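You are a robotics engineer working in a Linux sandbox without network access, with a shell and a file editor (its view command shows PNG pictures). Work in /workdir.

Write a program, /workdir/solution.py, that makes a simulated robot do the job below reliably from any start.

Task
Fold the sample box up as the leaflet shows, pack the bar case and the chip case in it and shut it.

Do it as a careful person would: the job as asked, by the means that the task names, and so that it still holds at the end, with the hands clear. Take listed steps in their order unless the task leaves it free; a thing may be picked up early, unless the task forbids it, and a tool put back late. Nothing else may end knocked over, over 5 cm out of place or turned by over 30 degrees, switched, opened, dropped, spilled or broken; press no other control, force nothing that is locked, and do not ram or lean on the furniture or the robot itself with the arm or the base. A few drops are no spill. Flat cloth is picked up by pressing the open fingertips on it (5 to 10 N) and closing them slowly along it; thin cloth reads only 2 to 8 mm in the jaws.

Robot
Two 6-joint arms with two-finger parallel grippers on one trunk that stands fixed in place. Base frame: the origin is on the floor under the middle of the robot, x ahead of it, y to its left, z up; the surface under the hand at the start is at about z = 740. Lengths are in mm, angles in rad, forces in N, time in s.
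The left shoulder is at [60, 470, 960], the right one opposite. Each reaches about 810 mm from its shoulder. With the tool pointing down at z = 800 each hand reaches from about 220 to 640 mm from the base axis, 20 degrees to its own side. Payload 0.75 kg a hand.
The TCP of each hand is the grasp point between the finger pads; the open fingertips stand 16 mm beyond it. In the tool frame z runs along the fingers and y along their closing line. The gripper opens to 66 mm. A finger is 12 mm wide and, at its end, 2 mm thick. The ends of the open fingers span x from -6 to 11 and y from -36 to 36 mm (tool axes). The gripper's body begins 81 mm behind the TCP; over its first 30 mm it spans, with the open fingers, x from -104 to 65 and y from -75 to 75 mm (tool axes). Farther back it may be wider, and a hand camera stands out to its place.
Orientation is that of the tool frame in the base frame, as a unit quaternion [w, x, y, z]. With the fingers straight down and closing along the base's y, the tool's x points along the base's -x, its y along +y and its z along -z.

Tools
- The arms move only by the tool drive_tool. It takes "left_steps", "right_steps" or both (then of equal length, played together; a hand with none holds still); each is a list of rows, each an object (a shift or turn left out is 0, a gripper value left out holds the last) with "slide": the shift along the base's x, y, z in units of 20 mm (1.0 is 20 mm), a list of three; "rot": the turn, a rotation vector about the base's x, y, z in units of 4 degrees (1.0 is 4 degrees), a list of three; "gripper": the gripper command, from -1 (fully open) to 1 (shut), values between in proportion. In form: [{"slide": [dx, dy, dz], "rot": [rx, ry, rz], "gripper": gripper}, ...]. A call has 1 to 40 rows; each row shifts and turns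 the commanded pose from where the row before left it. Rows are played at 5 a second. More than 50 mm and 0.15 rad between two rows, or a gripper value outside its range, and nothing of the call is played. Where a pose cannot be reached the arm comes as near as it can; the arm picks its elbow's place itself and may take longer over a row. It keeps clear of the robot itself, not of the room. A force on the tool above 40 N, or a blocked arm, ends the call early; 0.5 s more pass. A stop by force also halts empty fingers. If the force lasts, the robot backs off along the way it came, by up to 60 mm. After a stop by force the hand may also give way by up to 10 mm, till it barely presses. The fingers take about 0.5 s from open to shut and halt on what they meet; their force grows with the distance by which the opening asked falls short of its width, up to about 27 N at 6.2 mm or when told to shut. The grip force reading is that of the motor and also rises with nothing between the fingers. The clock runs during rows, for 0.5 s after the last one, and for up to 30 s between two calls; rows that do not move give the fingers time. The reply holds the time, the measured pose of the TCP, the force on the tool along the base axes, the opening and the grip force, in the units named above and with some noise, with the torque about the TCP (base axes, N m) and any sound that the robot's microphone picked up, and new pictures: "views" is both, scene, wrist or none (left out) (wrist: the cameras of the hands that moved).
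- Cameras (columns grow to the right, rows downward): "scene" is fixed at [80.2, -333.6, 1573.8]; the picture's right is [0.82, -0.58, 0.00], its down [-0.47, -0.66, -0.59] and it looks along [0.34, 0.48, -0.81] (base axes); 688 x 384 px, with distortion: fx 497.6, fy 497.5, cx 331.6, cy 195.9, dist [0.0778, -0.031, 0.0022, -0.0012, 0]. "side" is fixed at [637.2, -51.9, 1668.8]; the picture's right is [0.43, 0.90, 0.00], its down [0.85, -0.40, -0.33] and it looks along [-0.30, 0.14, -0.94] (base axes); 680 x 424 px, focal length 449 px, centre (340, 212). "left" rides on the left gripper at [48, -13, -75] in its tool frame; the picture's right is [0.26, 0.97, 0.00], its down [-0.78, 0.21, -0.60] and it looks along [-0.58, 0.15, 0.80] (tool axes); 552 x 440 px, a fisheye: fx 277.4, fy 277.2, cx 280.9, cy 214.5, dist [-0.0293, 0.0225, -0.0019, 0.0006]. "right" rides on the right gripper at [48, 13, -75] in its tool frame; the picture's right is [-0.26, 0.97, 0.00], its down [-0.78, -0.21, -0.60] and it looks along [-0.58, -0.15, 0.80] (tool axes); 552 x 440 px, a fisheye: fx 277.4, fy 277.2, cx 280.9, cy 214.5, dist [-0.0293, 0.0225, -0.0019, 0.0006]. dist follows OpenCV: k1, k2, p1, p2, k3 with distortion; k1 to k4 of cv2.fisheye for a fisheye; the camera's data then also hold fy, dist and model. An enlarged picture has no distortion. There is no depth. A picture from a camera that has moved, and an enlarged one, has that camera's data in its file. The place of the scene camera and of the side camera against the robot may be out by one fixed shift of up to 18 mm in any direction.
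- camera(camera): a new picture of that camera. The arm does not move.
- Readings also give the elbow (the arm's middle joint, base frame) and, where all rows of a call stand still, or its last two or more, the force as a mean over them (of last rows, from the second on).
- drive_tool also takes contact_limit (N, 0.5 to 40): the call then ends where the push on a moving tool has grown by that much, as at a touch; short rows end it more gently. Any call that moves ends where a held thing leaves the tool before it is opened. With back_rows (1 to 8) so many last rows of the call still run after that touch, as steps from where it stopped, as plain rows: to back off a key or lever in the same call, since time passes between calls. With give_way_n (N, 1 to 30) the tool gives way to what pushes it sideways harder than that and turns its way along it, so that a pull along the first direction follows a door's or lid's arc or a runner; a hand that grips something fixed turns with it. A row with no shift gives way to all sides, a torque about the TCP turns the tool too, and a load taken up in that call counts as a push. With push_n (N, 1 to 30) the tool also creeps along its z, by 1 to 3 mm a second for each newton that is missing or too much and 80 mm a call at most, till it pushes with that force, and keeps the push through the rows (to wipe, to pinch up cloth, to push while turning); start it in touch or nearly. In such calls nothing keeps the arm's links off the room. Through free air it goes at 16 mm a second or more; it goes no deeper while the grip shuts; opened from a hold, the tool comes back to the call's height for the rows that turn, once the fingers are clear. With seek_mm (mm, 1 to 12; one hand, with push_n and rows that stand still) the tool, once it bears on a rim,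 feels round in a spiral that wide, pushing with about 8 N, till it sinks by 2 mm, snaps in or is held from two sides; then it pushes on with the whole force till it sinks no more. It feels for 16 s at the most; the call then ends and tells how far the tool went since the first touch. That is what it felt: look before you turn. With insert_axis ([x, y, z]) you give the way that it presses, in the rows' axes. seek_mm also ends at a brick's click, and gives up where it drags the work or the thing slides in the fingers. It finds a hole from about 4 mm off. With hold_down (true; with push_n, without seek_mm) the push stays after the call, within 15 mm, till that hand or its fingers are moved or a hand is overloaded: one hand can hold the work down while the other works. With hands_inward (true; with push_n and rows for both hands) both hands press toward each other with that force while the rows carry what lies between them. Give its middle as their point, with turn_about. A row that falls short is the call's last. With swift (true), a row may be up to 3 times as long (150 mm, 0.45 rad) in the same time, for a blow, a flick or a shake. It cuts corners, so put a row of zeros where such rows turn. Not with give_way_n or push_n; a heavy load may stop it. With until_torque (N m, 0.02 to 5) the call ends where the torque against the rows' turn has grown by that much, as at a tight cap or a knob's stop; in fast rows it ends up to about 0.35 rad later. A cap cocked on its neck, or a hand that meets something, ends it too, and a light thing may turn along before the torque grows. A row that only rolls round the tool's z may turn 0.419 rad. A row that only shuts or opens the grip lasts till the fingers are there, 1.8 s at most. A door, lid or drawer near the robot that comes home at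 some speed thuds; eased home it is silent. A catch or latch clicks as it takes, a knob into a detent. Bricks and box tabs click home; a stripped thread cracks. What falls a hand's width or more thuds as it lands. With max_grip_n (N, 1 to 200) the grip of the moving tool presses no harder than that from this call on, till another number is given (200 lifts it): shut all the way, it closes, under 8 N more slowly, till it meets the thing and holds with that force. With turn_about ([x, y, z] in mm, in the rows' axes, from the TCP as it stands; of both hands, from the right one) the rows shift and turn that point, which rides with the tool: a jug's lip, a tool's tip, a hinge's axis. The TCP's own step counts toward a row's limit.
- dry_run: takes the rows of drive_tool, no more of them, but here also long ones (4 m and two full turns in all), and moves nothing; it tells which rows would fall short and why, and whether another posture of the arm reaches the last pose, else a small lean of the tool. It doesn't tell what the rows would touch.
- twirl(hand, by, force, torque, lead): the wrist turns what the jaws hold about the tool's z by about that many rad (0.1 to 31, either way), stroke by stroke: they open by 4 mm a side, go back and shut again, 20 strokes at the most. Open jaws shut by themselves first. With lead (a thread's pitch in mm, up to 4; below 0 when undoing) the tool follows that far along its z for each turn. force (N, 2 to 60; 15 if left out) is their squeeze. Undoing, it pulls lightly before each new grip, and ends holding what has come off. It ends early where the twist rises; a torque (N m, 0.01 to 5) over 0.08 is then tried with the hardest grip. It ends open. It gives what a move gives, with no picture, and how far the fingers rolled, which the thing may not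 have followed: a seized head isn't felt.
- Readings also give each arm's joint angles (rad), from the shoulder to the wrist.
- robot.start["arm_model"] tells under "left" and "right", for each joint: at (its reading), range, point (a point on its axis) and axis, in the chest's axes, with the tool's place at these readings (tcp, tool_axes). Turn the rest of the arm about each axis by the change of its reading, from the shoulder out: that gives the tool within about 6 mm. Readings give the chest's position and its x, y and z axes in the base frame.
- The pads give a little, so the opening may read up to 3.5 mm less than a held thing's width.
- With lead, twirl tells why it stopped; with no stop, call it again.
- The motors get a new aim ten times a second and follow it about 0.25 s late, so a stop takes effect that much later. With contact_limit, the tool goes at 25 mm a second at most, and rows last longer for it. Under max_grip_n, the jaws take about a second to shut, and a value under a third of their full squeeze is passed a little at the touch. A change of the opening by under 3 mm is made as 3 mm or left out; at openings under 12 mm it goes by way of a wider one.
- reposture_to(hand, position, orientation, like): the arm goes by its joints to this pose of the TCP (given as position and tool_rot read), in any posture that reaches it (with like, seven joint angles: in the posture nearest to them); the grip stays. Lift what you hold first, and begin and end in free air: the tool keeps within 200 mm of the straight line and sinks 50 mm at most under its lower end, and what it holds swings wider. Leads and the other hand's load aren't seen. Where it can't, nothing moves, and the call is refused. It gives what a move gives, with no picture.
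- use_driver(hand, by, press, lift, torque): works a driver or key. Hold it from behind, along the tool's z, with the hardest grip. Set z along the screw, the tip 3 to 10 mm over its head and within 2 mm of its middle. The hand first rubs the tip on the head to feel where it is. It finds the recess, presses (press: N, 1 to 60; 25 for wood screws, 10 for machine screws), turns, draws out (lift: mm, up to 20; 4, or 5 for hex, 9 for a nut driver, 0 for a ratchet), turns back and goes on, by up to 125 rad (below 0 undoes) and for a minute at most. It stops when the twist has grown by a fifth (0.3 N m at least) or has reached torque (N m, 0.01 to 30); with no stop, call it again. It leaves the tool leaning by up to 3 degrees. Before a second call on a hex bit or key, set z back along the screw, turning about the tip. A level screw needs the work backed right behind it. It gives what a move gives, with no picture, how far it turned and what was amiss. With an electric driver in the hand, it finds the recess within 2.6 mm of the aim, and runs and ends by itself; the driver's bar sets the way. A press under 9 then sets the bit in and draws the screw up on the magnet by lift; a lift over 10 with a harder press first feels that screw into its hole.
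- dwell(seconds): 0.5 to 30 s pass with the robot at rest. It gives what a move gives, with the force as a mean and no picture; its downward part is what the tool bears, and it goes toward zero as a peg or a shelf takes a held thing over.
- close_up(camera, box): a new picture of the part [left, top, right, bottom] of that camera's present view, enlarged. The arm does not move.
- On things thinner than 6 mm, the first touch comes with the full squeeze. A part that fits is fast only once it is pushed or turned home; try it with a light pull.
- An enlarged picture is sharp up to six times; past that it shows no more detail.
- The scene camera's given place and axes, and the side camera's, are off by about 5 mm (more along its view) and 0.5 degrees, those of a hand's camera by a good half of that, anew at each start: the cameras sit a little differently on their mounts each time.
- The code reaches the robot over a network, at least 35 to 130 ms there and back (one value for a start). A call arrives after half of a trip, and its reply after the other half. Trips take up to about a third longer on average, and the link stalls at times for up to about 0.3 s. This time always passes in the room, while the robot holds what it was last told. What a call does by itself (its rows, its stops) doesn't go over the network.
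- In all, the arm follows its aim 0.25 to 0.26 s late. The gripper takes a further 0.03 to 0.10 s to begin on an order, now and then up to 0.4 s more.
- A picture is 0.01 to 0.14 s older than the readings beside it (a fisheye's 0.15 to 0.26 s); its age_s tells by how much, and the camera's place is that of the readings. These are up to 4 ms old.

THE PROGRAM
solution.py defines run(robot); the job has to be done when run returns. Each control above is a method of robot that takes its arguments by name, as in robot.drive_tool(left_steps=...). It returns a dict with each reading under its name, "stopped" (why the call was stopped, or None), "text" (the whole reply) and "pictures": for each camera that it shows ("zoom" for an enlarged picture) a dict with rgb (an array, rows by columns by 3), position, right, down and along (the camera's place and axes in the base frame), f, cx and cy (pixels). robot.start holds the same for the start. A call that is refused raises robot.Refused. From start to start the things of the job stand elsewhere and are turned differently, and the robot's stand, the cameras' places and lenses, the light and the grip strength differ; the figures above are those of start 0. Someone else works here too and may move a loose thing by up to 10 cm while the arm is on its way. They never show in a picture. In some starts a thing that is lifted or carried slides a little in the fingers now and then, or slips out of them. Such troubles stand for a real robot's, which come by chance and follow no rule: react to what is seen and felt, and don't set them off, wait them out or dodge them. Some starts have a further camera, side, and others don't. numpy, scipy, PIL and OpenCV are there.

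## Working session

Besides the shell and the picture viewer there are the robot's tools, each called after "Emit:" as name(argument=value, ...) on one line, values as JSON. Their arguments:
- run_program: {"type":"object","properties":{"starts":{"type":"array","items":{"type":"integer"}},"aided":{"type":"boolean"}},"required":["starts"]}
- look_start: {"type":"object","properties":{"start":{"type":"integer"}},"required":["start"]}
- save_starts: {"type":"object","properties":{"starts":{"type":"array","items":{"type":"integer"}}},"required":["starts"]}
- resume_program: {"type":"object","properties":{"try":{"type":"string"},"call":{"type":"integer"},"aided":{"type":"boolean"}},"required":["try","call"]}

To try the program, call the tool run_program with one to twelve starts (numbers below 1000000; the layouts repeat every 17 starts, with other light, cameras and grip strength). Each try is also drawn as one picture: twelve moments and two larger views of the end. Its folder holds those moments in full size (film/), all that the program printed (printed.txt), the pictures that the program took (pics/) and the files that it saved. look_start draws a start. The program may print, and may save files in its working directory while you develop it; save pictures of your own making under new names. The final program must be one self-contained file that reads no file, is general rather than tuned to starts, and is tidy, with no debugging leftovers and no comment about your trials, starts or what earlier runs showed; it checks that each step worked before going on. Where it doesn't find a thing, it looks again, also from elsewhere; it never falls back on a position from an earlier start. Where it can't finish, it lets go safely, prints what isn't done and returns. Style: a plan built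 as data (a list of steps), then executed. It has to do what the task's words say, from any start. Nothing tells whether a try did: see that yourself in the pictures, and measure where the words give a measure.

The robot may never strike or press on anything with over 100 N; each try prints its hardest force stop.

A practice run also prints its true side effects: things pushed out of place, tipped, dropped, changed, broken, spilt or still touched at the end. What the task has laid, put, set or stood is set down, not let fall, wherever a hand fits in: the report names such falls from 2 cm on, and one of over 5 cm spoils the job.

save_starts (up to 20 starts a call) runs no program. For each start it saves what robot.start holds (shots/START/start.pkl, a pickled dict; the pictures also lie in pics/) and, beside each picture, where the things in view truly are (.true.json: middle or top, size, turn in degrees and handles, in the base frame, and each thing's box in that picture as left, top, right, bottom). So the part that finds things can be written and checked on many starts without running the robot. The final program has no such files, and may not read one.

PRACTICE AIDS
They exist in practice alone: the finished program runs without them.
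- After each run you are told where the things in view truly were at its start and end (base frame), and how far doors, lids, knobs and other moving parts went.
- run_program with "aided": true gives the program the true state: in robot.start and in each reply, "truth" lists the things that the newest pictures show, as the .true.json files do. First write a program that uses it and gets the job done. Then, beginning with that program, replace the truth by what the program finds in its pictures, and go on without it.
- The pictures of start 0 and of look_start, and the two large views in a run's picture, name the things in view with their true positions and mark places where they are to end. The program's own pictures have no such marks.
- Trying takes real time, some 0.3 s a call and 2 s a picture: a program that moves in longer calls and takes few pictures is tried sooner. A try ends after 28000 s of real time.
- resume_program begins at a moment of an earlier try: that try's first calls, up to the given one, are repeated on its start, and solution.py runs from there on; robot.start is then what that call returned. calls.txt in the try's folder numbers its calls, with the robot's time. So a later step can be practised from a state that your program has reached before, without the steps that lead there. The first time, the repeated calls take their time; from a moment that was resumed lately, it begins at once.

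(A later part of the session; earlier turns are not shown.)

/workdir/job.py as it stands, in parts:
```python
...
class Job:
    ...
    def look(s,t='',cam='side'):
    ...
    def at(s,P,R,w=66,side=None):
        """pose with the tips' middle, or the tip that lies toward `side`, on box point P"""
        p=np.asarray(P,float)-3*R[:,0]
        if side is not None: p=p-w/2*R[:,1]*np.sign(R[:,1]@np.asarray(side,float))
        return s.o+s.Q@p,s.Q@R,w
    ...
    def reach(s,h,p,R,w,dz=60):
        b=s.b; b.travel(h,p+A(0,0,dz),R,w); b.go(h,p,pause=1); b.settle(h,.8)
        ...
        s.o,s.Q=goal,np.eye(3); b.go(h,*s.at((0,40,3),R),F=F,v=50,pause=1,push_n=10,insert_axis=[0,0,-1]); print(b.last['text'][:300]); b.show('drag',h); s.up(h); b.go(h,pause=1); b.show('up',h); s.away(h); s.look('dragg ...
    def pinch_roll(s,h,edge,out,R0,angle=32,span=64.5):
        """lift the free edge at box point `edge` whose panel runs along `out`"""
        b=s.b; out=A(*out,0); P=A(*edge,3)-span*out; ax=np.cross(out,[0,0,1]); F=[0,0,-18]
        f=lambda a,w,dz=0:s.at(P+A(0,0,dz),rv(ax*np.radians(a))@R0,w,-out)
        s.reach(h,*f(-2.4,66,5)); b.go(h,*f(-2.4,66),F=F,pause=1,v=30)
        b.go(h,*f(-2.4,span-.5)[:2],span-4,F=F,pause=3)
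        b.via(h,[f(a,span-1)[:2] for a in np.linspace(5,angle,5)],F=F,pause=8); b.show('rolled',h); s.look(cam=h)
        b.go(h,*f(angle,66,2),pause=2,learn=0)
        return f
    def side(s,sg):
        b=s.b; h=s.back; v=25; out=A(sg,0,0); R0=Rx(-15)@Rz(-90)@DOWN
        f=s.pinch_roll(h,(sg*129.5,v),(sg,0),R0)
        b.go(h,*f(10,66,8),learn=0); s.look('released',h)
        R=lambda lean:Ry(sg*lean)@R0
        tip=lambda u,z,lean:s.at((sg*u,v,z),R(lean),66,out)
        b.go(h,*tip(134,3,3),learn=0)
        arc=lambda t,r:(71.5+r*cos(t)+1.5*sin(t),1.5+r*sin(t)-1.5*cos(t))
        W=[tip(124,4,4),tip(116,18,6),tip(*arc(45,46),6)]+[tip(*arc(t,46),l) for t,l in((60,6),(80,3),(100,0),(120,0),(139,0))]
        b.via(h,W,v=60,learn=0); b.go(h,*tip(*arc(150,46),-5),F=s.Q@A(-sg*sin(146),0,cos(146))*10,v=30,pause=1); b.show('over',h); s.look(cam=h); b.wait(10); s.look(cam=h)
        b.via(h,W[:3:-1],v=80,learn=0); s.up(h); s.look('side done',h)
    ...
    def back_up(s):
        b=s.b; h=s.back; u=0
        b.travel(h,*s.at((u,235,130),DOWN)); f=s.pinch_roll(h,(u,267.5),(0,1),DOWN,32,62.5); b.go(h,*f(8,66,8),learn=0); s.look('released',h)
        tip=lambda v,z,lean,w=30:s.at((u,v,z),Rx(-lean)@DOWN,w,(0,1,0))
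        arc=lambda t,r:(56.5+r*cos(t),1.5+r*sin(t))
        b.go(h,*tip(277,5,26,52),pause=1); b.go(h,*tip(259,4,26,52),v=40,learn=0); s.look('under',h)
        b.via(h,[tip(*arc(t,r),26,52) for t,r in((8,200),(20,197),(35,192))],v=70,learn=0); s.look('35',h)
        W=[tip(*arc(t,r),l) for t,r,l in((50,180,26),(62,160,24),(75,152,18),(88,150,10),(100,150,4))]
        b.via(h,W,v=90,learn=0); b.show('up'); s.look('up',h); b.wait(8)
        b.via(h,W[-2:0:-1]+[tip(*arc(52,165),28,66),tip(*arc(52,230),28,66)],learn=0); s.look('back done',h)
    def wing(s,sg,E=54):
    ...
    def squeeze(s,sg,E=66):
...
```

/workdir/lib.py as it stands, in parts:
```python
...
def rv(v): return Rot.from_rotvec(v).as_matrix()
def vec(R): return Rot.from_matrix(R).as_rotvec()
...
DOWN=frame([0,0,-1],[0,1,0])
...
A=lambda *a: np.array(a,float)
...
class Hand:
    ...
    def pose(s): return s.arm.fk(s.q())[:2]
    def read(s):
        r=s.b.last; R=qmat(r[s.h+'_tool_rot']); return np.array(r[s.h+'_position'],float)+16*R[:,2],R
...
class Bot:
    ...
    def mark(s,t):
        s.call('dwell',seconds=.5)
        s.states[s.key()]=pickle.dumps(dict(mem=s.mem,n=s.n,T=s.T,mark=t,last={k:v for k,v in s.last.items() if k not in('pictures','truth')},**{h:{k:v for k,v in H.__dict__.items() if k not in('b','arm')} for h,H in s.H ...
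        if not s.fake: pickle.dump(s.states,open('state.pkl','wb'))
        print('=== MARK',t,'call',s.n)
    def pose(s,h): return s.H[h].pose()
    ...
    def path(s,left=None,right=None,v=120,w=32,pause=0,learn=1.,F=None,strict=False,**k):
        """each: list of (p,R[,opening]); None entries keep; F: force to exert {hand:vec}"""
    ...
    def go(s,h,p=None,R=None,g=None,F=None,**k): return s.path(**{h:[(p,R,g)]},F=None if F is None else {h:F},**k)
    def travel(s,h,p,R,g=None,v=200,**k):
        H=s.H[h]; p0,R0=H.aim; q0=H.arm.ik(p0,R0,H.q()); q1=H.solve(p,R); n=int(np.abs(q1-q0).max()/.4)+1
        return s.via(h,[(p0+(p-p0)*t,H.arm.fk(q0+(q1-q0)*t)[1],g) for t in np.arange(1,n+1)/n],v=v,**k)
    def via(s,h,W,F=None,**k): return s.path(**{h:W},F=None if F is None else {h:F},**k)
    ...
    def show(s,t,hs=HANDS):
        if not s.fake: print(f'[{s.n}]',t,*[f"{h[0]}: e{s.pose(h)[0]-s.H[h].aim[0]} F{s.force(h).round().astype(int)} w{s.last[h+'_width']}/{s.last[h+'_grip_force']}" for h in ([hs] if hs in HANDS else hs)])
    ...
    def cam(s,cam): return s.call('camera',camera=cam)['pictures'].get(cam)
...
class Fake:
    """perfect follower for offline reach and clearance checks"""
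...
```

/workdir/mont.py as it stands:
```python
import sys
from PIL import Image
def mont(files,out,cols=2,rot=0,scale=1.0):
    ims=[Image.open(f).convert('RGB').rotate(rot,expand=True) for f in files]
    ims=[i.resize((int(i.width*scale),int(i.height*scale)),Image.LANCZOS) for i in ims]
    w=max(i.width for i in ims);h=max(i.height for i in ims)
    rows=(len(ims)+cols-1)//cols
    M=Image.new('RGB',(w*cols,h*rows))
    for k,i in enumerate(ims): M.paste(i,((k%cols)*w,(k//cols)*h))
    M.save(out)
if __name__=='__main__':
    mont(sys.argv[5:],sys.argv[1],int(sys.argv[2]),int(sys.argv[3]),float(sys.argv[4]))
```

Emit:
resume_program(try="runs/034_start13", call=179, aided=true)

```text
start 13: the program ran to its end; ended at 524 s after 91 calls; force stops 0; side effects: sample box is still touched; picture: runs/035_start13/film.png
truly, at the start (base frame, mm): sample box middle [324.0, 120.0, 741.0], turned -2.0 degrees; bar case middle [367.0, -175.0, 748.0], turned -153.0 degrees; sample box inside top [324.0, 122.0, 743.0], turned -2.0 degrees; chip case middle [540.0, -120.0, 748.0], turned -175.0 degrees; sample box inner wall middle [320.0, -30.0, 741.0], turned to -0.0 degrees (shut 90.0, open 0.0); sample box wall top middle [321.0, 2.0, 741.0], turned to -0.0 degrees (shut 90.0, open 0.0); sample box front wall middle [322.0, 35.0, 741.0], turned to -0.0 degrees (shut 90.0, open 0.0); sample box left side middle [224.0, 123.0, 741.0], turned to -0.0 degrees (shut 90.0, open 0.0); sample box left front ear middle [221.0, 41.0, 741.0], turned to -0.0 degrees (shut 90.0, open 0.0); sample box right front ear middle [422.0, 35.0, 741.0], turned to -0.0 degrees (shut 90.0, open 0.0); sample box left back ear middle [226.0, 206.0, 741.0],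 turned to 0.0 degrees (shut 90.0, open 0.0); sample box back wall middle [327.0, 206.0, 741.0], turned to -0.0 degrees (shut 90.0, open 0.0); sample box right side middle [425.0, 117.0, 741.0], turned to -0.0 degrees (shut 90.0, open 0.0); sample box right back ear middle [427.0, 200.0, 741.0], turned to 0.0 degrees (shut 90.0, open 0.0); sample box left lid wing middle [243.0, 292.0, 741.0], turned to 0.0 degrees (shut 90.0, open 0.0); sample box lid middle [330.0, 286.0, 741.0], turned to -0.0 degrees (shut 90.0, open 0.0)
truly, at the end (base frame, mm): sample box middle [365.0, 28.0, 741.0], turned -5.0 degrees; bar case middle [319.0, -342.0, 748.0], turned -90.0 degrees; sample box inside top [365.0, 29.0, 743.0], turned -5.0 degrees; chip case middle [540.0, -120.0, 748.0], turned -175.0 degrees; sample box inner wall middle [360.0, -22.0, 772.0], turned to 98.7 degrees (shut 90.0, open 0.0); sample box front wall middle [359.0, -29.0, 771.0], turned to 89.6 degrees (shut 90.0, open 0.0); sample box wall top middle [360.0, -26.0, 800.0], turned to 80.5 degrees (shut 90.0, open 0.0); sample box right side middle [435.0, 21.0, 771.0], turned to 91.1 degrees (shut 90.0, open 0.0); sample box left side middle [293.0, 34.0, 771.0], turned to 89.8 degrees (shut 90.0, open 0.0); sample box left back ear middle [328.0, 88.0, 771.0], turned to 82.6 degrees (shut 90.0, open 0.0); sample box right back ear middle [413.0, 84.0, 770.0], turned to 75.3 degrees (shut 90.0, open 0.0); sample box back wall middle [373.0, 113.0, 742.0], turned to 0.3 degrees (shut 90.0, open 0.0); sample box lid middle [380.0, 193.0, 742.0], turned to -0.4 degrees (shut 90.0, open 0.0); sample box right lid wing middle [467.0, 187.0, 742.0], turned to 0.1 degrees (shut 90.0, open 0.0); sample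 box left lid wing middle [294.0, 204.0, 742.0], turned to 0.1 degrees (shut 90.0, open 0.0); sample box lid flap middle [387.0, 268.0, 746.0], turned to 10.8 degrees (shut 90.0, open 0.0)
truly, parts that move: sample box inner wall turns from 90 (shut) to 0 (open) degrees: -0 at the start, -0 to 104.6 on the way, 98.7 at the end; sample box wall top turns from 90 (shut) to 0 (open) degrees: -0 at the start, -0 to 97.9 on the way, 80.5 at the end; sample box front wall turns from 90 (shut) to 0 (open) degrees: -0 at the start, -0 to 90.5 on the way, 89.6 at the end; sample box left side turns from 90 (shut) to 0 (open) degrees: -0 at the start, -0 to 90 on the way, 89.8 at the end; sample box left front ear turns from 90 (shut) to 0 (open) degrees: -0 at the start, -0 to 93.9 on the way, 89.6 at the end; sample box right front ear turns from 90 (shut) to 0 (open) degrees: -0 at the start, -0 to 90.1 on the way, 89.6 at the end; sample box left back ear turns from 90 (shut) to 0 (open) degrees: 0 at the start, 0 to 82.9 on the way, 82.6 at the end; sample box back wall turns from 90 (shut) to 0 (open) degrees: -0 at the start, -0.5 to 0.9 on the way, 0.3 at the end
0
=== MARK seated call 200
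[209] rolled l: e[-2.2 -0.2 -1. ] F[-15  13  27] w56.1/0.1
      [365.0, 28.0, 741.0] -5.0 0 fw=90 iw=99 lbe=83 lfe=90 ls=90 rbe=75 rfe=90 rs=91 wt=80
     released [365.0, 28.0, 741.0] -5.0 0 fw=90 iw=99 lbe=83 lfe=90 ls=90 rbe=75 rfe=90 rs=91 wt=80
     under [365.0, 28.0, 741.0] -5.0 0 fw=90 iw=99 lbe=83 lfe=90 ls=90 rbe=75 rfe=90 rs=91 wt=80
     35 [365.0, 28.0, 741.0] -5.0 0 fw=90 iw=99 lbe=83 lfe=90 ls=90 lf=11 rbe=75 rfe=90 rs=91 wt=80
CLEAR [219] hands 7 slab 182 table 176
[219] up l: e[ 1.1 -0.4  0.2] F[-8 10 -1] w29.9/0.0 r: e[-0.5 -1.3  1.7] F[ 0  1 20] w55.9/0.5
     up [365.0, 28.0, 741.0] -5.0 0 fw=90 iw=99 lbe=83 lfe=90 ls=90 rbe=75 rfe=90 rs=91 wt=80
     back done [365.0, 28.0, 741.0] -5.0 0 fw=90 iw=99 lbe=83 lfe=90 ls=90 rbe=75 rfe=90 rs=91 wt=80
=== MARK backup call 224
     at wing [365.0, 28.0, 741.0] -5.0 0 fw=90 iw=99 lbe=83 lfe=90 ls=90 rbe=75 rfe=90 rs=91 wt=80
[228] grip l: e[ 0.  -1.  -0.8] F[ 9 -5 -1] w0.0/25.6
     twisted [365.0, 28.0, 741.0] -5.0 0 fw=90 iw=99 lbe=83 lfe=90 ls=90 rbe=75 rfe=90 rs=91 wt=80
     wing [365.0, 28.0, 741.0] -5.0 0 fw=90 iw=99 lbe=83 lfe=90 ls=90 rbe=75 rfe=90 rs=91 wt=80
=== MARK w1 call 236
     nested [365.0, 28.0, 741.0] -5.0 0 fw=90 iw=99 lbe=83 lfe=90 ls=90 rbe=75 rfe=90 rs=91 wt=80
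     100 [365.0, 28.0, 741.0] -5.0 0 fw=90 iw=99 lbe=83 lfe=90 ls=90 rbe=75 rfe=90 rs=91 wt=80
     squeezed [365.0, 28.0, 741.0] -5.0 0 fw=90 iw=99 lbe=83 lfe=90 ls=90 rbe=75 rfe=90 rs=91 wt=80
[243]  l: e[-0.8 -0.  -1.4] F[ 8 -6 -2] w16.1/0.0
     wing done [365.0, 28.0, 741.0] -5.0 0 fw=90 iw=99 lbe=83 lfe=90 ls=90 rbe=75 rfe=90 rs=91 wt=80
=== MARK s1 call 247
     at wing [365.0, 28.0, 741.0] -5.0 0 fw=90 iw=99 lbe=83 lfe=90 ls=90 rbe=75 rfe=90 rs=91 wt=80
[251] grip l: e[ 0.5 -1.   2.5] F[ 0  1 -6] w0.0/25.7
     twisted [365.0, 28.0, 741.0] -5.0 0 fw=90 iw=99 lbe=83 lfe=90 ls=90 rbe=75 rfe=90 rs=91 wt=80
     wing [365.0, 28.0, 741.0] -5.0 0 fw=90 iw=99 lbe=83 lfe=90 ls=90 rbe=75 rfe=90 rs=91 wt=80
=== MARK w2 call 259
     nested [365.0, 28.0, 741.0] -5.0 0 fw=90 iw=99 lbe=83 lfe=90 ls=90 rbe=75 rfe=90 rs=91 wt=80
     100 [365.0, 28.0, 741.0] -5.0 0 fw=90 iw=99 lbe=83 lfe=90 ls=90 rbe=75 rfe=90 rs=91 wt=80
     squeezed [365.0, 28.0, 741.0] -5.0 0 fw=90 iw=99 lbe=83 lfe=90 ls=90 rbe=75 rfe=90 rs=91 wt=80
[266]  l: e[-3.3  1.5 -2.4] F[-1  1  1] w16.1/0.0
     wing done [365.0, 28.0, 741.0] -5.0 0 fw=90 iw=99 lbe=83 lfe=90 ls=90 rbe=75 rfe=90 rs=91 wt=80
=== MARK wings call 270
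```

```bash
cd /workdir && ls runs/035_start13/pics | head -40; head -30 runs/035_start13/printed.txt
```

```text
223_side.json
223_side.png
230_right.json
230_right.png
238_side.json
238_side.png
250_left.json
250_left.png
253_left.json
253_left.png
256_left.json
256_left.png
259_left.json
259_left.png
261_left.json
261_left.png
264_left.json
264_left.png
268_left.json
268_left.png
272_left.json
272_left.png
277_left.json
277_left.png
281_left.json
281_left.png
283_left.json
283_left.png
285_left.json
285_left.png
289_left.json
289_left.png
293_left.json
293_left.png
296_left.json
296_left.png
302_left.json
302_left.png
306_left.json
306_left.png
resumed from /workdir/runs/034_start13/state.pkl 179
      [367.0, 34.0, 742.0] -5.0 0 fw=90 iw=100 lbe=83 lfe=90 ls=90 rbe=75 rfe=90 rs=91 wt=80
   ! heard: click, click
[190] top r: e[-4.4 -4.  -0.9] F[ 1  0 16] w55.9/0.1
     seated [367.0, 34.0, 741.0] -5.0 0 fw=90 iw=99 lbe=83 lfe=90 ls=90 rbe=75 rfe=90 rs=91 wt=80
[198] hold r: e[-0.6 -0.9  1.8] F[ 2  4 17] w55.9/0.5
      [365.0, 28.0, 741.0] -5.0 0 fw=90 iw=99 lbe=83 lfe=90 ls=90 rbe=75 rfe=90 rs=91 wt=80
=== MARK seated call 200
[209] rolled l: e[-2.2 -0.2 -1. ] F[-15  13  27] w56.1/0.1
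      [365.0, 28.0, 741.0] -5.0 0 fw=90 iw=99 lbe=83 lfe=90 ls=90 rbe=75 rfe=90 rs=91 wt=80
     released [365.0, 28.0, 741.0] -5.0 0 fw=90 iw=99 lbe=83 lfe=90 ls=90 rbe=75 rfe=90 rs=91 wt=80
     under [365.0, 28.0, 741.0] -5.0 0 fw=90 iw=99 lbe=83 lfe=90 ls=90 rbe=75 rfe=90 rs=91 wt=80
     35 [365.0, 28.0, 741.0] -5.0 0 fw=90 iw=99 lbe=83 lfe=90 ls=90 lf=11 rbe=75 rfe=90 rs=91 wt=80
CLEAR [219] hands 7 slab 182 table 176
[219] up l: e[ 1.1 -0.4  0.2] F[-8 10 -1] w29.9/0.0 r: e[-0.5 -1.3  1.7] F[ 0  1 20] w55.9/0.5
     up [365.0, 28.0, 741.0] -5.0 0 fw=90 iw=99 lbe=83 lfe=90 ls=90 rbe=75 rfe=90 rs=91 wt=80
     back done [365.0, 28.0, 741.0] -5.0 0 fw=90 iw=99 lbe=83 lfe=90 ls=90 rbe=75 rfe=90 rs=91 wt=80
=== MARK backup call 224
     at wing [365.0, 28.0, 741.0] -5.0 0 fw=90 iw=99 lbe=83 lfe=90 ls=90 rbe=75 rfe=90 rs=91 wt=80
[228] grip l: e[ 0.  -1.  -0.8] F[ 9 -5 -1] w0.0/25.6
     twisted [365.0, 28.0, 741.0] -5.0 0 fw=90 iw=99 lbe=83 lfe=90 ls=90 rbe=75 rfe=90 rs=91 wt=80
     wing [365.0, 28.0, 741.0] -5.0 0 fw=90 iw=99 lbe=83 lfe=90 ls=90 rbe=75 rfe=90 rs=91 wt=80
=== MARK w1 call 236
     nested [365.0, 28.0, 741.0] -5.0 0 fw=90 iw=99 lbe=83 lfe=90 ls=90 rbe=75 rfe=90 rs=91 wt=80
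     100 [365.0, 28.0, 741.0] -5.0 0 fw=90 iw=99 lbe=83 lfe=90 ls=90 rbe=75 rfe=90 rs=91 wt=80
     squeezed [365.0, 28.0, 741.0] -5.0 0 fw=90 iw=99 lbe=83 lfe=90 ls=90 rbe=75 rfe=90 rs=91 wt=80
[243]  l: e[-0.8 -0.  -1.4] F[ 8 -6 -2] w16.1/0.0
     wing done [365.0, 28.0, 741.0] -5.0 0 fw=90 iw=99 lbe=83 lfe=90 ls=90 rbe=75 rfe=90 rs=91 wt=80
=== MARK s1 call 247
     at wing [365.0, 28.0, 741.0] -5.0 0 fw=90 iw=99 lbe=83 lfe=90 ls=90 rbe=75 rfe=90 rs=91 wt=80
```

```bash
cd /workdir; P=runs/035_start13/pics; python3 mont.py a.png 2 0 1 $P/250_left.png $P/253_left.png $P/256_left.png $P/259_left.png
```

```text
(no output)
```

View /workdir/a.png

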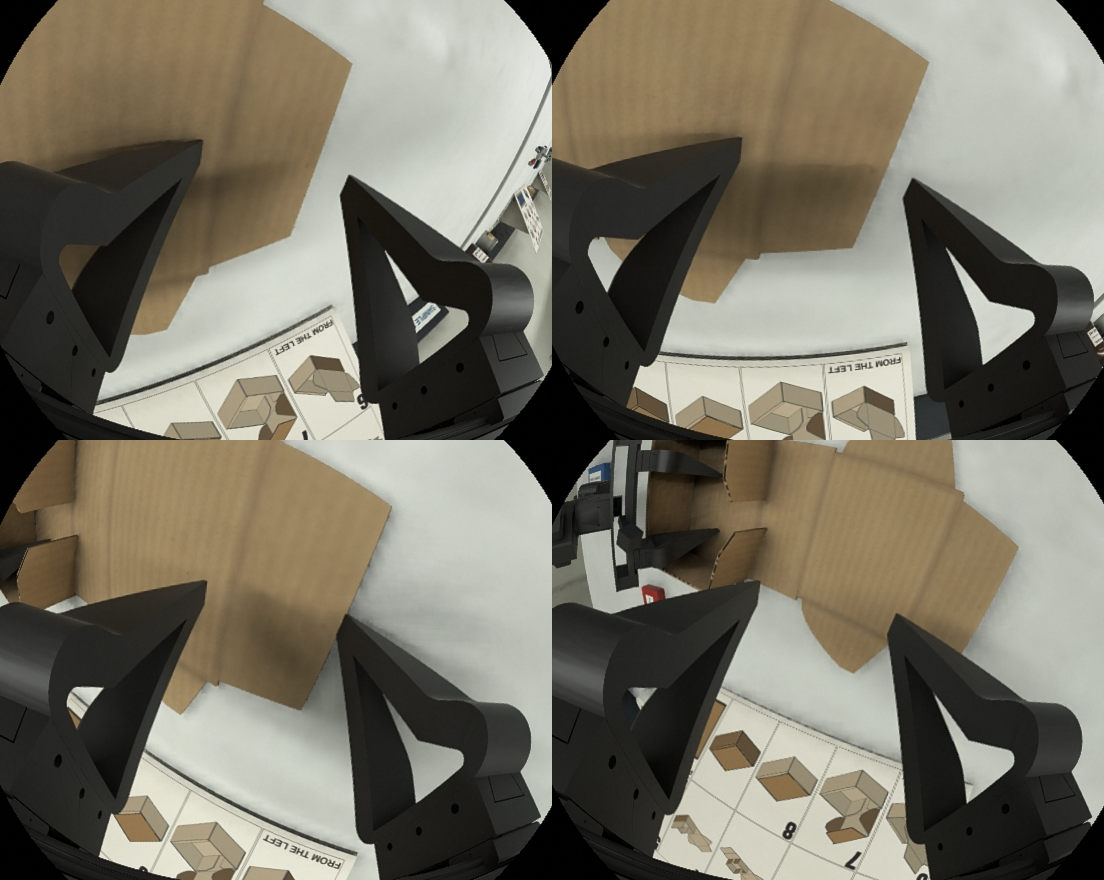

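```bash
cd /workdir && grep -h "rolled" runs/03[0-5]_start13/printed.txt runs/02[5-9]_start13/printed.txt; sed -n 200,212p runs/035_start13/calls.txt | cut -c1-250; cat dev.py; cat cal2.py
```

```text
[42] rolled l: e[-3.8  4.8  0.7] F[ 6 -9  9] w59.8/0.1
[64] rolled l: e[0.2 3.4 0.7] F[-14  18  28] w60.7/0.1
[133] rolled r: e[-0.2 -1.1 -0.4] F[-16 -20  26] w58.7/0.1
[209] rolled l: e[-2.2 -0.2 -1. ] F[-15  13  27] w56.1/0.1
[134] rolled r: e[ 0.5 -0.2 -0.3] F[-16 -22  26] w60.1/4.7
200 388.9 s dwell
201 391.5 s drive_tool
202 392.6 s drive_tool
203 394.0 s drive_tool
204 394.9 s drive_tool
205 395.8 s drive_tool
206 396.6 s drive_tool
207 397.7 s drive_tool
208 399.2 s drive_tool
209 403.5 s drive_tool
210 403.7 s camera
211 404.9 s drive_tool
212 406.6 s drive_tool
import json,numpy as np,cv2
from PIL import Image
def load(p):
    c=json.load(open(p+'.json')); c={k:(np.array(v) if isinstance(v,list) else v) for k,v in c.items()}
    c['rgb']=np.array(Image.open(p+'.png').convert('RGB')); return c
def project(c,P):
    P=np.asarray(P,float); d=P-c['position']
    x=d@c['right'];y=d@c['down'];z=d@c['along']
    m=c.get('model')
    if m=='fisheye':
        r=np.hypot(x,y);th=np.arctan2(r,z);k=c['dist']
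        td=th*(1+k[0]*th**2+k[1]*th**4+k[2]*th**6+k[3]*th**8);s=td/np.maximum(r,1e-9);a,b=x*s,y*s
    else:
        a,b=x/z,y/z
        if m=='radial':
            k1,k2,p1,p2,k3=c['dist'];r2=a*a+b*b;s=1+k1*r2+k2*r2**2+k3*r2**3
            a,b=a*s+2*p1*a*b+p2*(r2+2*a*a),b*s+p1*(r2+2*b*b)+2*p2*a*b
    return np.stack([c['cx']+c['f']*a,c['cy']+c.get('fy',c['f'])*b],-1)
def rect(c,o,yaw,u0,u1,v0,v1,res,z):
    u=np.arange(u0,u1,res);v=np.arange(v1,v0,-res);U,V=np.meshgrid(u,v)
    a=np.radians(yaw);P=np.stack([o[0]+U*np.cos(a)-V*np.sin(a),o[1]+U*np.sin(a)+V*np.cos(a),U*0+z],-1)
    q=project(c,P).astype(np.float32)
    return cv2.remap(c['rgb'],q[...,0],q[...,1],cv2.INTER_CUBIC)
def truth(s):
    import glob
    T={}
    for f in glob.glob(f'/workdir/shots/{s}/pics/*.true.json'):
        d=json.load(open(f))
        for t in d['things']: T[t['name']]=t
    return T
import sys,pickle
from lib import *
from scipy.optimize import least_squares
res,model=pickle.load(open(sys.argv[1]+'/res.pkl','rb'))
res=[d for d in res if d['n']>50]
arms={h:Arm(model[h],A(0,0,960)) for h in HANDS}
for d in res:
    a=arms[d['h']]; d['q6']=a.ik(*d['pose'],np.array(d['q'])[[0,1,3,4,5,6]]); p,R,J=a.fk(d['q6']); d['J']=J
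    c=p-110*R[:,2]; d['g']=-np.cross(a.X,c-a.P)[:,2]/1000
    d['e']=np.r_[d['true'][0]-p,vec(d['true'][1]@R.T)]
    d['dq']=np.linalg.solve(J,d['e'])
def fit(feat,nf,name):
    def f(x):
        r=[]
        for d in res:
            i=HANDS.index(d['h']); dq=x[3+6*i:9+6*i]+feat(d,x[21:].reshape(2,-1)[i])
            e=d['J']@dq/1000; p=d['pose'][0]-A(324,120,740); w=A(0,0,x[2]/1000)
            e=e+np.r_[A(x[0],x[1],0)+np.cross(w,p),w]; e[3:]+=d['pose'][1]@x[15+3*i:18+3*i]/1000
            r.append((d['e']-e)*A(1,1,1,200,200,200))
        return np.r_[np.ravel(r),x[:3]*A(1,1,.1),x[3:15]*.01,x[15:21]*.3,x[21:]*.002]
    s=least_squares(f,np.zeros(21+2*nf),loss='soft_l1',f_scale=.5); r=f(s.x)[:6*len(res)].reshape(-1,6)
    print(name,'rms',np.sqrt((r**2).mean(0)).round(2).tolist(),'\n box',s.x[:3],'off',s.x[3:9],s.x[9:15],'cam',s.x[15:21],'\n',s.x[21:].reshape(2,-1)); return r
fit(lambda d,k:0,0,'offsets')
fit(lambda d,k:k*d['g'],6,'flex')
fit(lambda d,k:k[:6]*d['g']+k[6:]*np.tanh(d['g']/.005),12,'flex+play')
fit(lambda d,k:k[:6]*d['g']+k[6:]*d['sign'],12,'flex+dir')
for d in res: print(d['h'],d['dq']*1000,d['g']*1000,d['sign'].astype(int))
```

```bash
cd /workdir && grep -h -A2 "rolled" runs/0[123][0-9]_start13/printed.txt | cut -c1-150; ls runs
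```

```text
[40] rolled l: e[-3.2  3.4  1.2] F[ 3 -5 10] w59.8/0.0
      [345.0, 69.0, 741.0] -3.0 0 rs=11
REACH [42] left 424 q5 0.24 lim 0.58 [ 0.9  0.6  1.8 -1.   0.2  0.1]
--
[60] rolled l: e[11.5 -8.8 -0.2] F[-10   9  11] w59.6/0.0
      [344.0, 69.0, 741.0] -3.0 0 rfe=-8 rs=74
     released [344.0, 68.0, 741.0] -3.0 0 rfe=-8 rs=74
--
[42] rolled l: e[-2.8  3.3  1. ] F[  7 -10  10] w59.4/0.1
      [368.0, 30.0, 741.0] -4.0 0 rs=9
REACH [44] left 470 q5 0.32 lim 0.48 [ 0.9  0.7  1.6 -0.7  0.3 -0.3]
--
[62] rolled l: e[-0.1  3.9  0.6] F[-14  16  27] w60.3/0.1
      [367.0, 29.0, 741.0] -4.0 0 ls=36 rs=76
     released [367.0, 29.0, 742.0] -4.0 0 ls=14 rs=76
--
[134] rolled r: e[ 0.5 -0.2 -0.3] F[-16 -22  26] w60.1/4.7
      [367.0, 29.0, 742.0] -3.0 0 iw=26 lbe=82 lfe=82 rbe=82 rfe=93 wt=8
     released [367.0, 29.0, 742.0] -3.0 0 iw=8 lbe=82 lfe=82 rbe=82 rfe=83
--
[42] rolled l: e[-3.8  4.8  0.7] F[ 6 -9  9] w59.8/0.1
      [368.0, 30.0, 741.0] -4.0 0 rs=8
REACH [44] left 470 q5 0.32 lim 0.48 [ 0.9  0.7  1.6 -0.7  0.3 -0.3]
--
[64] rolled l: e[0.2 3.4 0.7] F[-14  18  28] w60.7/0.1
      [364.0, 30.0, 741.0] -3.0 0 ls=36 rbe=-2 rs=85
     released [364.0, 30.0, 742.0] -3.0 0 ls=14 rbe=-2 rs=85
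--
[133] rolled r: e[-0.2 -1.1 -0.4] F[-16 -20  26] w58.7/0.1
      [366.0, 28.0, 742.0] -3.0 0 iw=25 lbe=83 lfe=83 rbe=83 rfe=83 wt=6
     released [366.0, 28.0, 742.0] -3.0 0 iw=8 lbe=83 lfe=83 rbe=83 rfe=83
--
[209] rolled l: e[-2.2 -0.2 -1. ] F[-15  13  27] w56.1/0.1
      [365.0, 28.0, 741.0] -5.0 0 fw=90 iw=99 lbe=83 lfe=90 ls=90 rbe=75 rfe=90 rs=91 wt=80
     released [365.0, 28.0, 741.0] -5.0 0 fw=90 iw=99 lbe=83 lfe=90 ls=90 rbe=75 rfe=90 rs=91 wt=80
002_start0
003_start9
004_start9
005_start13
006_start13
007_start12
007_start13
008_start0
008_start13
009_start13
010_start13
011_start13
012_start13
013_start13
014_start13
015_start13
016_start13
017_start13
018_start13
019_start13
020_start13
021_start13
022_start13
023_start13
024_start13
025_start13
026_start13
027_start13
028_start13
029_start13
030_start13
031_start13
032_start13
033_start13
034_start13
035_start13
```

```bash
cd /workdir && cat > solution.py <<'E'
import sys; sys.path.insert(0,'/workdir')
from job import *
def run(robot):
    j=Job(robot); b=j.b; s=j; h='left'
    b.travel(h,*s.at((0,235,130),DOWN))
    span=58; w0=62
    out=A(0,1,0); P=A(0,267.5,3)-span*out; ax=np.cross(out,[0,0,1]); F=[0,0,-18]
    f=lambda a,w,dz=0:s.at(P+A(0,0,dz),rv(ax*np.radians(a))@DOWN,w,-out)
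    s.reach(h,*f(-2.8,w0,5)); b.go(h,*f(-2.8,w0),F=F,pause=1,v=30); b.show('down',h); b.cam(h); print(b.pose(h)[0],np.degrees(vec(b.pose(h)[1]@b.H[h].aim[1].T)))
    b.go(h,*f(-2.8,span-.5)[:2],span-5,F=F,pause=3); b.show('pinch',h); b.cam(h)
    for a in (2,6,12,20,30):
        b.go(h,*f(a,span-1)[:2],F=F,pause=1); b.show(a,h); b.cam(h); print('   ',b.T['lid flap']['now'],np.degrees(vec(b.pose(h)[1]@b.H[h].aim[1].T)))
E
```

```text
(no output)
```

Emit:
resume_program(try="runs/035_start13", call=200, aided=true)

```text
start 13: the program ran to its end; ended at 406 s after 20 calls; force stops 0; side effects: sample box is still touched; sample box lid is still touched; sample box flap is still touched; picture: runs/036_start13/film.png
truly, at the start (base frame, mm): sample box middle [324.0, 120.0, 741.0], turned -2.0 degrees; bar case middle [367.0, -175.0, 748.0], turned -153.0 degrees; sample box inside top [324.0, 122.0, 743.0], turned -2.0 degrees; chip case middle [540.0, -120.0, 748.0], turned -175.0 degrees; sample box inner wall middle [320.0, -30.0, 741.0], turned to -0.0 degrees (shut 90.0, open 0.0); sample box wall top middle [321.0, 2.0, 741.0], turned to -0.0 degrees (shut 90.0, open 0.0); sample box front wall middle [322.0, 35.0, 741.0], turned to -0.0 degrees (shut 90.0, open 0.0); sample box left side middle [224.0, 123.0, 741.0], turned to -0.0 degrees (shut 90.0, open 0.0); sample box left front ear middle [221.0, 41.0, 741.0], turned to -0.0 degrees (shut 90.0, open 0.0); sample box right front ear middle [422.0, 35.0, 741.0], turned to -0.0 degrees (shut 90.0, open 0.0); sample box left back ear middle [226.0, 206.0, 741.0], turned to 0.0 degrees (shut 90.0, open 0.0); sample box back wall middle [327.0, 206.0, 741.0], turned to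 -0.0 degrees (shut 90.0, open 0.0); sample box right side middle [425.0, 117.0, 741.0], turned to -0.0 degrees (shut 90.0, open 0.0); sample box right back ear middle [427.0, 200.0, 741.0], turned to 0.0 degrees (shut 90.0, open 0.0); sample box left lid wing middle [243.0, 292.0, 741.0], turned to 0.0 degrees (shut 90.0, open 0.0); sample box lid middle [330.0, 286.0, 741.0], turned to -0.0 degrees (shut 90.0, open 0.0)
truly, at the end (base frame, mm): sample box middle [365.0, 28.0, 741.0], turned -5.0 degrees; bar case middle [319.0, -342.0, 748.0], turned -90.0 degrees; sample box inside top [365.0, 30.0, 743.0], turned -5.0 degrees; chip case middle [540.0, -120.0, 748.0], turned -175.0 degrees; sample box lid flap middle [387.0, 264.0, 755.0], turned to 35.0 degrees (shut 90.0, open 0.0); sample box inner wall middle [360.0, -22.0, 772.0], turned to 98.8 degrees (shut 90.0, open 0.0); sample box front wall middle [359.0, -29.0, 771.0], turned to 89.6 degrees (shut 90.0, open 0.0); sample box wall top middle [360.0, -25.0, 800.0], turned to 80.4 degrees (shut 90.0, open 0.0); sample box lid middle [380.0, 193.0, 741.0], turned to -0.1 degrees (shut 90.0, open 0.0); sample box right side middle [435.0, 21.0, 771.0], turned to 91.3 degrees (shut 90.0, open 0.0); sample box left side middle [294.0, 35.0, 771.0], turned to 89.9 degrees (shut 90.0, open 0.0); sample box left back ear middle [328.0, 89.0, 770.0], turned to 82.7 degrees (shut 90.0, open 0.0); sample box right back ear middle [413.0, 84.0, 770.0], turned to 75.3 degrees (shut 90.0, open 0.0); sample box back wall middle [373.0, 113.0, 741.0], turned to 0.1 degrees (shut 90.0, open 0.0); sample box left lid wing middle [294.0, 204.0, 741.0], turned to 0.1 degrees (shut 90.0, open 0.0); sample box right lid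 wing middle [467.0, 188.0, 741.0], turned to 0.1 degrees (shut 90.0, open 0.0)
truly, parts that move: sample box inner wall turns from 90 (shut) to 0 (open) degrees: -0 at the start, -0 to 100.5 on the way, 98.8 at the end; sample box wall top turns from 90 (shut) to 0 (open) degrees: -0 at the start, -0 to 80.4 on the way, 80.4 at the end; sample box front wall turns from 90 (shut) to 0 (open) degrees: -0 at the start, -0 to 89.9 on the way, 89.6 at the end; sample box left side turns from 90 (shut) to 0 (open) degrees: -0 at the start, -0 to 89.9 on the way, 89.9 at the end; sample box left front ear turns from 90 (shut) to 0 (open) degrees: -0 at the start, -0 to -0 on the way, -0 at the end; sample box right front ear turns from 90 (shut) to 0 (open) degrees: -0 at the start, -0 to 89.6 on the way, 89.6 at the end; sample box left back ear turns from 90 (shut) to 0 (open) degrees: 0 at the start, 0 to 82.8 on the way, 82.7 at the end; sample box back wall turns from 90 (shut) to 0 (open) degrees: -0 at the start, -0.5 to 0.2 on the way, 0.1 at the end
resumed from /workdir/runs/035_start13/state.pkl 200
[207] down l: e[-2.6  1.2  0.1] F[-3  1 23] w62.0/0.1
[389.7 266.2 741.6] [ 0.3  0.5 -0.1]
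[209] pinch l: e[-2.4  2.3 -0.4] F[-4  4 27] w55.0/6.2
[211] 2 l: e[-2.2  2.3 -0.3] F[-8  4 20] w53.9/3.2
    5.3 [0.  0.4 0.2]
[213] 6 l: e[-2.1  1.8 -0.3] F[-10   7  22] w53.9/2.8
    9.5 [-0.2  0.3  0.1]
[215] 12 l: e[-2.1  2.1 -0.4] F[-11   8  22] w53.5/2.5
    16.2 [-0.1  0.3  0.1]
[217] 20 l: e[-2.   1.7 -0.6] F[-13  10  24] w53.0/0.0
    24.7 [-0.4  0.4  0.2]
[219] 30 l: e[-1.8  1.3 -1.1] F[-15  13  26] w52.4/0.1
    35.0 [-0.9  0.5  0.4]
```

```bash
cd /workdir && python3 - <<'E'
s=open('job.py').read()
old=s[s.index("    def pinch_roll"):s.index("    def side(s,sg)")]
new='''    def pinch_roll(s,h,edge,out,R0,angle=32,span=64.5):
        """lift the free edge at box point `edge` whose panel runs along `out`"""
        b=s.b; out=A(*out,0); P=A(*edge,3)-span*out; ax=np.cross(out,[0,0,1]); F=A(0,0,-18); G=F-6*s.Q@out; w=min(66,span+4)
        f=lambda a,w,dz=0:s.at(P+A(0,0,dz),rv(ax*np.radians(a))@R0,w,-out)
        s.reach(h,*f(-2.6,w,5)); b.go(h,*f(-2.6,w),F=F,pause=1,v=30)
        b.go(h,*f(-2.6,span-1.5)[:2],span-5,F=G,pause=3); b.show('pinch',h)
        b.via(h,[f(a,span-2)[:2] for a in np.linspace(5,angle,5)],F=G,pause=8); b.show('rolled',h); s.look(cam=h)
        b.go(h,*f(angle,66,2),pause=2,learn=0)
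        return f
'''
s=s.replace(old,new).replace("s.pinch_roll(h,(u,267.5),(0,1),DOWN,32,62.5)","s.pinch_roll(h,(u,267.5),(0,1),DOWN,32,58)")
open('job.py','w').write(s)
E
cat > solution.py <<'E'
import sys; sys.path.insert(0,'/workdir')
from job import *
def run(robot):
    j=Job(robot); b=j.b
    j.back_up(); b.mark('backup')
    j.wing(1); b.mark('w1'); j.squeeze(1); b.mark('s1')
if __name__=='__main__':
    run(Fake('seated'))
E
python3 solution.py
```

```text
resumed from /workdir/runs/035_start13/state.pkl 200
CLEAR [212] hands 7 slab 181 table 176
=== MARK backup call 215
=== MARK w1 call 224
=== MARK s1 call 231
```

Emit:
resume_program(try="runs/035_start13", call=200, aided=true)

```text
start 13: the program ran to its end; ended at 403 s after 11 calls; force stops 1, the hardest at 40 N; side effects: sample box is still touched; sample box lid is still touched; picture: runs/037_start13/film.png
truly, at the start (base frame, mm): sample box middle [324.0, 120.0, 741.0], turned -2.0 degrees; bar case middle [367.0, -175.0, 748.0], turned -153.0 degrees; sample box inside top [324.0, 122.0, 743.0], turned -2.0 degrees; chip case middle [540.0, -120.0, 748.0], turned -175.0 degrees; sample box inner wall middle [320.0, -30.0, 741.0], turned to -0.0 degrees (shut 90.0, open 0.0); sample box wall top middle [321.0, 2.0, 741.0], turned to -0.0 degrees (shut 90.0, open 0.0); sample box front wall middle [322.0, 35.0, 741.0], turned to -0.0 degrees (shut 90.0, open 0.0); sample box left side middle [224.0, 123.0, 741.0], turned to -0.0 degrees (shut 90.0, open 0.0); sample box left front ear middle [221.0, 41.0, 741.0], turned to -0.0 degrees (shut 90.0, open 0.0); sample box right front ear middle [422.0, 35.0, 741.0], turned to -0.0 degrees (shut 90.0, open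 0.0); sample box left back ear middle [226.0, 206.0, 741.0], turned to 0.0 degrees (shut 90.0, open 0.0); sample box back wall middle [327.0, 206.0, 741.0], turned to -0.0 degrees (shut 90.0, open 0.0); sample box right side middle [425.0, 117.0, 741.0], turned to -0.0 degrees (shut 90.0, open 0.0); sample box right back ear middle [427.0, 200.0, 741.0], turned to 0.0 degrees (shut 90.0, open 0.0); sample box left lid wing middle [243.0, 292.0, 741.0], turned to 0.0 degrees (shut 90.0, open 0.0); sample box lid middle [330.0, 286.0, 741.0], turned to -0.0 degrees (shut 90.0, open 0.0)
truly, at the end (base frame, mm): sample box middle [365.0, 28.0, 741.0], turned -5.0 degrees; bar case middle [319.0, -342.0, 748.0], turned -90.0 degrees; sample box inside top [365.0, 30.0, 743.0], turned -5.0 degrees; chip case middle [540.0, -120.0, 748.0], turned -175.0 degrees; sample box lid flap middle [388.0, 268.0, 746.0], turned to 11.4 degrees (shut 90.0, open 0.0); sample box inner wall middle [360.0, -22.0, 772.0], turned to 98.8 degrees (shut 90.0, open 0.0); sample box front wall middle [359.0, -29.0, 771.0], turned to 89.6 degrees (shut 90.0, open 0.0); sample box wall top middle [360.0, -25.0, 800.0], turned to 80.4 degrees (shut 90.0, open 0.0); sample box lid middle [380.0, 193.0, 741.0], turned to -0.1 degrees (shut 90.0, open 0.0); sample box right side middle [435.0, 21.0, 771.0], turned to 91.3 degrees (shut 90.0, open 0.0); sample box left side middle [294.0, 35.0, 771.0], turned to 89.9 degrees (shut 90.0, open 0.0); sample box left back ear middle [328.0, 89.0, 771.0], turned to 82.7 degrees (shut 90.0, open 0.0); sample box right back ear middle [413.0, 84.0, 770.0], turned to 75.3 degrees (shut 90.0, open 0.0); sample box back wall middle [373.0, 113.0, 741.0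], turned to 0.0 degrees (shut 90.0, open 0.0); sample box left lid wing middle [294.0, 204.0, 742.0], turned to 0.1 degrees (shut 90.0, open 0.0); sample box right lid wing middle [467.0, 188.0, 742.0], turned to 0.1 degrees (shut 90.0, open 0.0)
truly, parts that move: sample box inner wall turns from 90 (shut) to 0 (open) degrees: -0 at the start, -0 to 98.8 on the way, 98.8 at the end; sample box wall top turns from 90 (shut) to 0 (open) degrees: -0 at the start, -0 to 80.4 on the way, 80.4 at the end; sample box front wall turns from 90 (shut) to 0 (open) degrees: -0 at the start, -0 to 89.6 on the way, 89.6 at the end; sample box left side turns from 90 (shut) to 0 (open) degrees: -0 at the start, -0 to 89.9 on the way, 89.9 at the end; sample box left front ear turns from 90 (shut) to 0 (open) degrees: -0 at the start, -0 to -0 on the way, -0 at the end; sample box right front ear turns from 90 (shut) to 0 (open) degrees: -0 at the start, -0 to -0 on the way, -0 at the end; sample box left back ear turns from 90 (shut) to 0 (open) degrees: 0 at the start, 0 to 82.7 on the way, 82.7 at the end; sample box back wall turns from 90 (shut) to 0 (open) degrees: -0 at the start, -0 to 0.1 on the way, 0 at the end
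resumed from /workdir/runs/035_start13/state.pkl 200
[208] pinch l: e[-2.1  3.  -0.2] F[-9 14 24] w53.0/1.3
STOP stopped in row 11 (left hand): the force on the tool passed its limit at 40 N (the readings are from after the
     stop [365.0, 28.0, 741.0] -5.0 0 fw=90 iw=99 lbe=83 ls=90 lf=11 rbe=75 rs=91 wt=80
```

```bash
cd /workdir && python3 - <<'E'
s=open('job.py').read()
s=s.replace("F=A(0,0,-18); G=F-6*s.Q@out","F=A(0,0,-14); G=F-3*s.Q@out").replace("f(-2.6,","f(-1.5,")
open('job.py','w').write(s)
E
```

```text
(no output)
```

Emit:
resume_program(try="runs/035_start13", call=200, aided=true)

```text
start 13: the program ran to its end; ended at 476 s after 47 calls; force stops 0; side effects: sample box is still touched; picture: runs/038_start13/film.png
truly, at the start (base frame, mm): sample box middle [324.0, 120.0, 741.0], turned -2.0 degrees; bar case middle [367.0, -175.0, 748.0], turned -153.0 degrees; sample box inside top [324.0, 122.0, 743.0], turned -2.0 degrees; chip case middle [540.0, -120.0, 748.0], turned -175.0 degrees; sample box inner wall middle [320.0, -30.0, 741.0], turned to -0.0 degrees (shut 90.0, open 0.0); sample box wall top middle [321.0, 2.0, 741.0], turned to -0.0 degrees (shut 90.0, open 0.0); sample box front wall middle [322.0, 35.0, 741.0], turned to -0.0 degrees (shut 90.0, open 0.0); sample box left side middle [224.0, 123.0, 741.0], turned to -0.0 degrees (shut 90.0, open 0.0); sample box left front ear middle [221.0, 41.0, 741.0], turned to -0.0 degrees (shut 90.0, open 0.0); sample box right front ear middle [422.0, 35.0, 741.0], turned to -0.0 degrees (shut 90.0, open 0.0); sample box left back ear middle [226.0, 206.0, 741.0], turned to 0.0 degrees (shut 90.0, open 0.0); sample box back wall middle [327.0, 206.0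, 741.0], turned to -0.0 degrees (shut 90.0, open 0.0); sample box right side middle [425.0, 117.0, 741.0], turned to -0.0 degrees (shut 90.0, open 0.0); sample box right back ear middle [427.0, 200.0, 741.0], turned to 0.0 degrees (shut 90.0, open 0.0); sample box left lid wing middle [243.0, 292.0, 741.0], turned to 0.0 degrees (shut 90.0, open 0.0); sample box lid middle [330.0, 286.0, 741.0], turned to -0.0 degrees (shut 90.0, open 0.0)
truly, at the end (base frame, mm): sample box middle [365.0, 28.0, 741.0], turned -5.0 degrees; bar case middle [319.0, -342.0, 748.0], turned -90.0 degrees; sample box inside top [365.0, 29.0, 743.0], turned -5.0 degrees; chip case middle [540.0, -120.0, 748.0], turned -175.0 degrees; sample box inner wall middle [360.0, -22.0, 772.0], turned to 98.7 degrees (shut 90.0, open 0.0); sample box front wall middle [359.0, -29.0, 771.0], turned to 89.6 degrees (shut 90.0, open 0.0); sample box wall top middle [360.0, -26.0, 800.0], turned to 80.5 degrees (shut 90.0, open 0.0); sample box right front ear middle [402.0, -30.0, 771.0], turned to 89.6 degrees (shut 90.0, open 0.0); sample box right side middle [436.0, 21.0, 771.0], turned to 88.7 degrees (shut 90.0, open 0.0); sample box left side middle [293.0, 34.0, 771.0], turned to 89.9 degrees (shut 90.0, open 0.0); sample box left back ear middle [328.0, 88.0, 771.0], turned to 82.7 degrees (shut 90.0, open 0.0); sample box right back ear middle [414.0, 83.0, 771.0], turned to 76.3 degrees (shut 90.0, open 0.0); sample box back wall middle [373.0, 113.0, 742.0], turned to 1.0 degrees (shut 90.0, open 0.0); sample box lid flap middle [384.0, 232.0, 831.0], turned to 16.9 degrees (shut 90.0, open 0.0); sample box lid middle [379.0, 180.0, 776.0], turned to 40.2 degrees (shut 90.0, open 0.0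); sample box right lid wing middle [466.0, 174.0, 778.0], turned to 0.2 degrees (shut 90.0, open 0.0)
truly, parts that move: sample box inner wall turns from 90 (shut) to 0 (open) degrees: -0 at the start, -0 to 98.8 on the way, 98.7 at the end; sample box wall top turns from 90 (shut) to 0 (open) degrees: -0 at the start, -0 to 80.5 on the way, 80.5 at the end; sample box front wall turns from 90 (shut) to 0 (open) degrees: -0 at the start, -0 to 89.6 on the way, 89.6 at the end; sample box left side turns from 90 (shut) to 0 (open) degrees: -0 at the start, -0 to 89.9 on the way, 89.9 at the end; sample box left front ear turns from 90 (shut) to 0 (open) degrees: -0 at the start, -0 to 89.6 on the way, 89.6 at the end; sample box right front ear turns from 90 (shut) to 0 (open) degrees: -0 at the start, -0 to 89.7 on the way, 89.6 at the end; sample box left back ear turns from 90 (shut) to 0 (open) degrees: 0 at the start, 0 to 82.7 on the way, 82.7 at the end; sample box back wall turns from 90 (shut) to 0 (open) degrees: -0 at the start, -0 to 15.3 on the way, 1 at the end
resumed from /workdir/runs/035_start13/state.pkl 200
[208] pinch l: e[-1.7  1.2 -0.5] F[-9  8 18] w55.9/9.7
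[209] rolled l: e[-1.4  0.2 -0.3] F[-13  15  25] w53.7/2.2
      [365.0, 28.0, 741.0] -5.0 0 fw=90 iw=99 lbe=83 ls=90 lf=38 rbe=75 rs=91 wt=80
     released [365.0, 28.0, 741.0] -5.0 0 fw=90 iw=99 lbe=83 ls=90 lf=15 rbe=75 rs=91 wt=80
     under [365.0, 28.0, 741.0] -5.0 0 fw=90 iw=99 lbe=83 ls=90 lf=16 rbe=75 rs=91 wt=80
     35 [365.0, 28.0, 741.0] -5.0 0 bw=15 fw=90 iw=99 lbe=83 lfe=90 ls=90 lid=22 lf=25 rbe=76 rs=89 wt=80
CLEAR [219] hands 7 slab 181 table 176
[219] up l: e[ 2.2 -1.1  0.5] F[-8 11 -2] w29.7/0.1 r: e[-0.7 -1.3  1.8] F[ 0  2 20] w55.9/0.1
     up [365.0, 28.0, 741.0] -5.0 0 fw=90 iw=99 lbe=83 ls=90 lid=40 lf=17 rbe=76 rs=89 wt=80
     back done [365.0, 28.0, 741.0] -5.0 0 fw=90 iw=99 lbe=83 lfe=90 ls=90 lid=40 lf=17 rbe=76 rs=89 wt=80
=== MARK backup call 224
     at wing [365.0, 28.0, 741.0] -5.0 0 fw=90 iw=99 lbe=83 ls=90 lid=40 lf=17 rbe=76 rfe=90 rs=89 wt=80
[228] grip l: e[-0.6 -0.7 -1.2] F[10 -4 -2] w0.0/24.9
     twisted [365.0, 28.0, 741.0] -5.0 0 fw=90 iw=99 lbe=83 ls=90 lid=40 lf=17 rbe=76 rfe=90 rs=89 wt=80
     wing [365.0, 28.0, 741.0] -5.0 0 fw=90 iw=99 lbe=83 ls=90 lid=40 lf=17 rbe=76 rs=89 wt=80
=== MARK w1 call 236
     nested [365.0, 28.0, 741.0] -5.0 0 fw=90 iw=99 lbe=83 ls=90 lid=40 lf=17 rbe=76 rfe=90 rs=89 wt=80
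     100 [365.0, 28.0, 741.0] -5.0 0 fw=90 iw=99 lbe=83 ls=90 lid=40 lf=17 rbe=76 rs=89 wt=80
     squeezed [365.0, 28.0, 741.0] -5.0 0 fw=90 iw=99 lbe=83 lfe=90 ls=90 lid=40 lf=17 rbe=76 rs=89 wt=80
[243]  l: e[-0.7  0.8 -0.6] F[ 9 -6 -2] w16.1/0.1
     wing done [365.0, 28.0, 741.0] -5.0 0 fw=90 iw=99 lbe=83 ls=90 lid=40 lf=17 rbe=76 rfe=90 rs=89 wt=80
=== MARK s1 call 247
```

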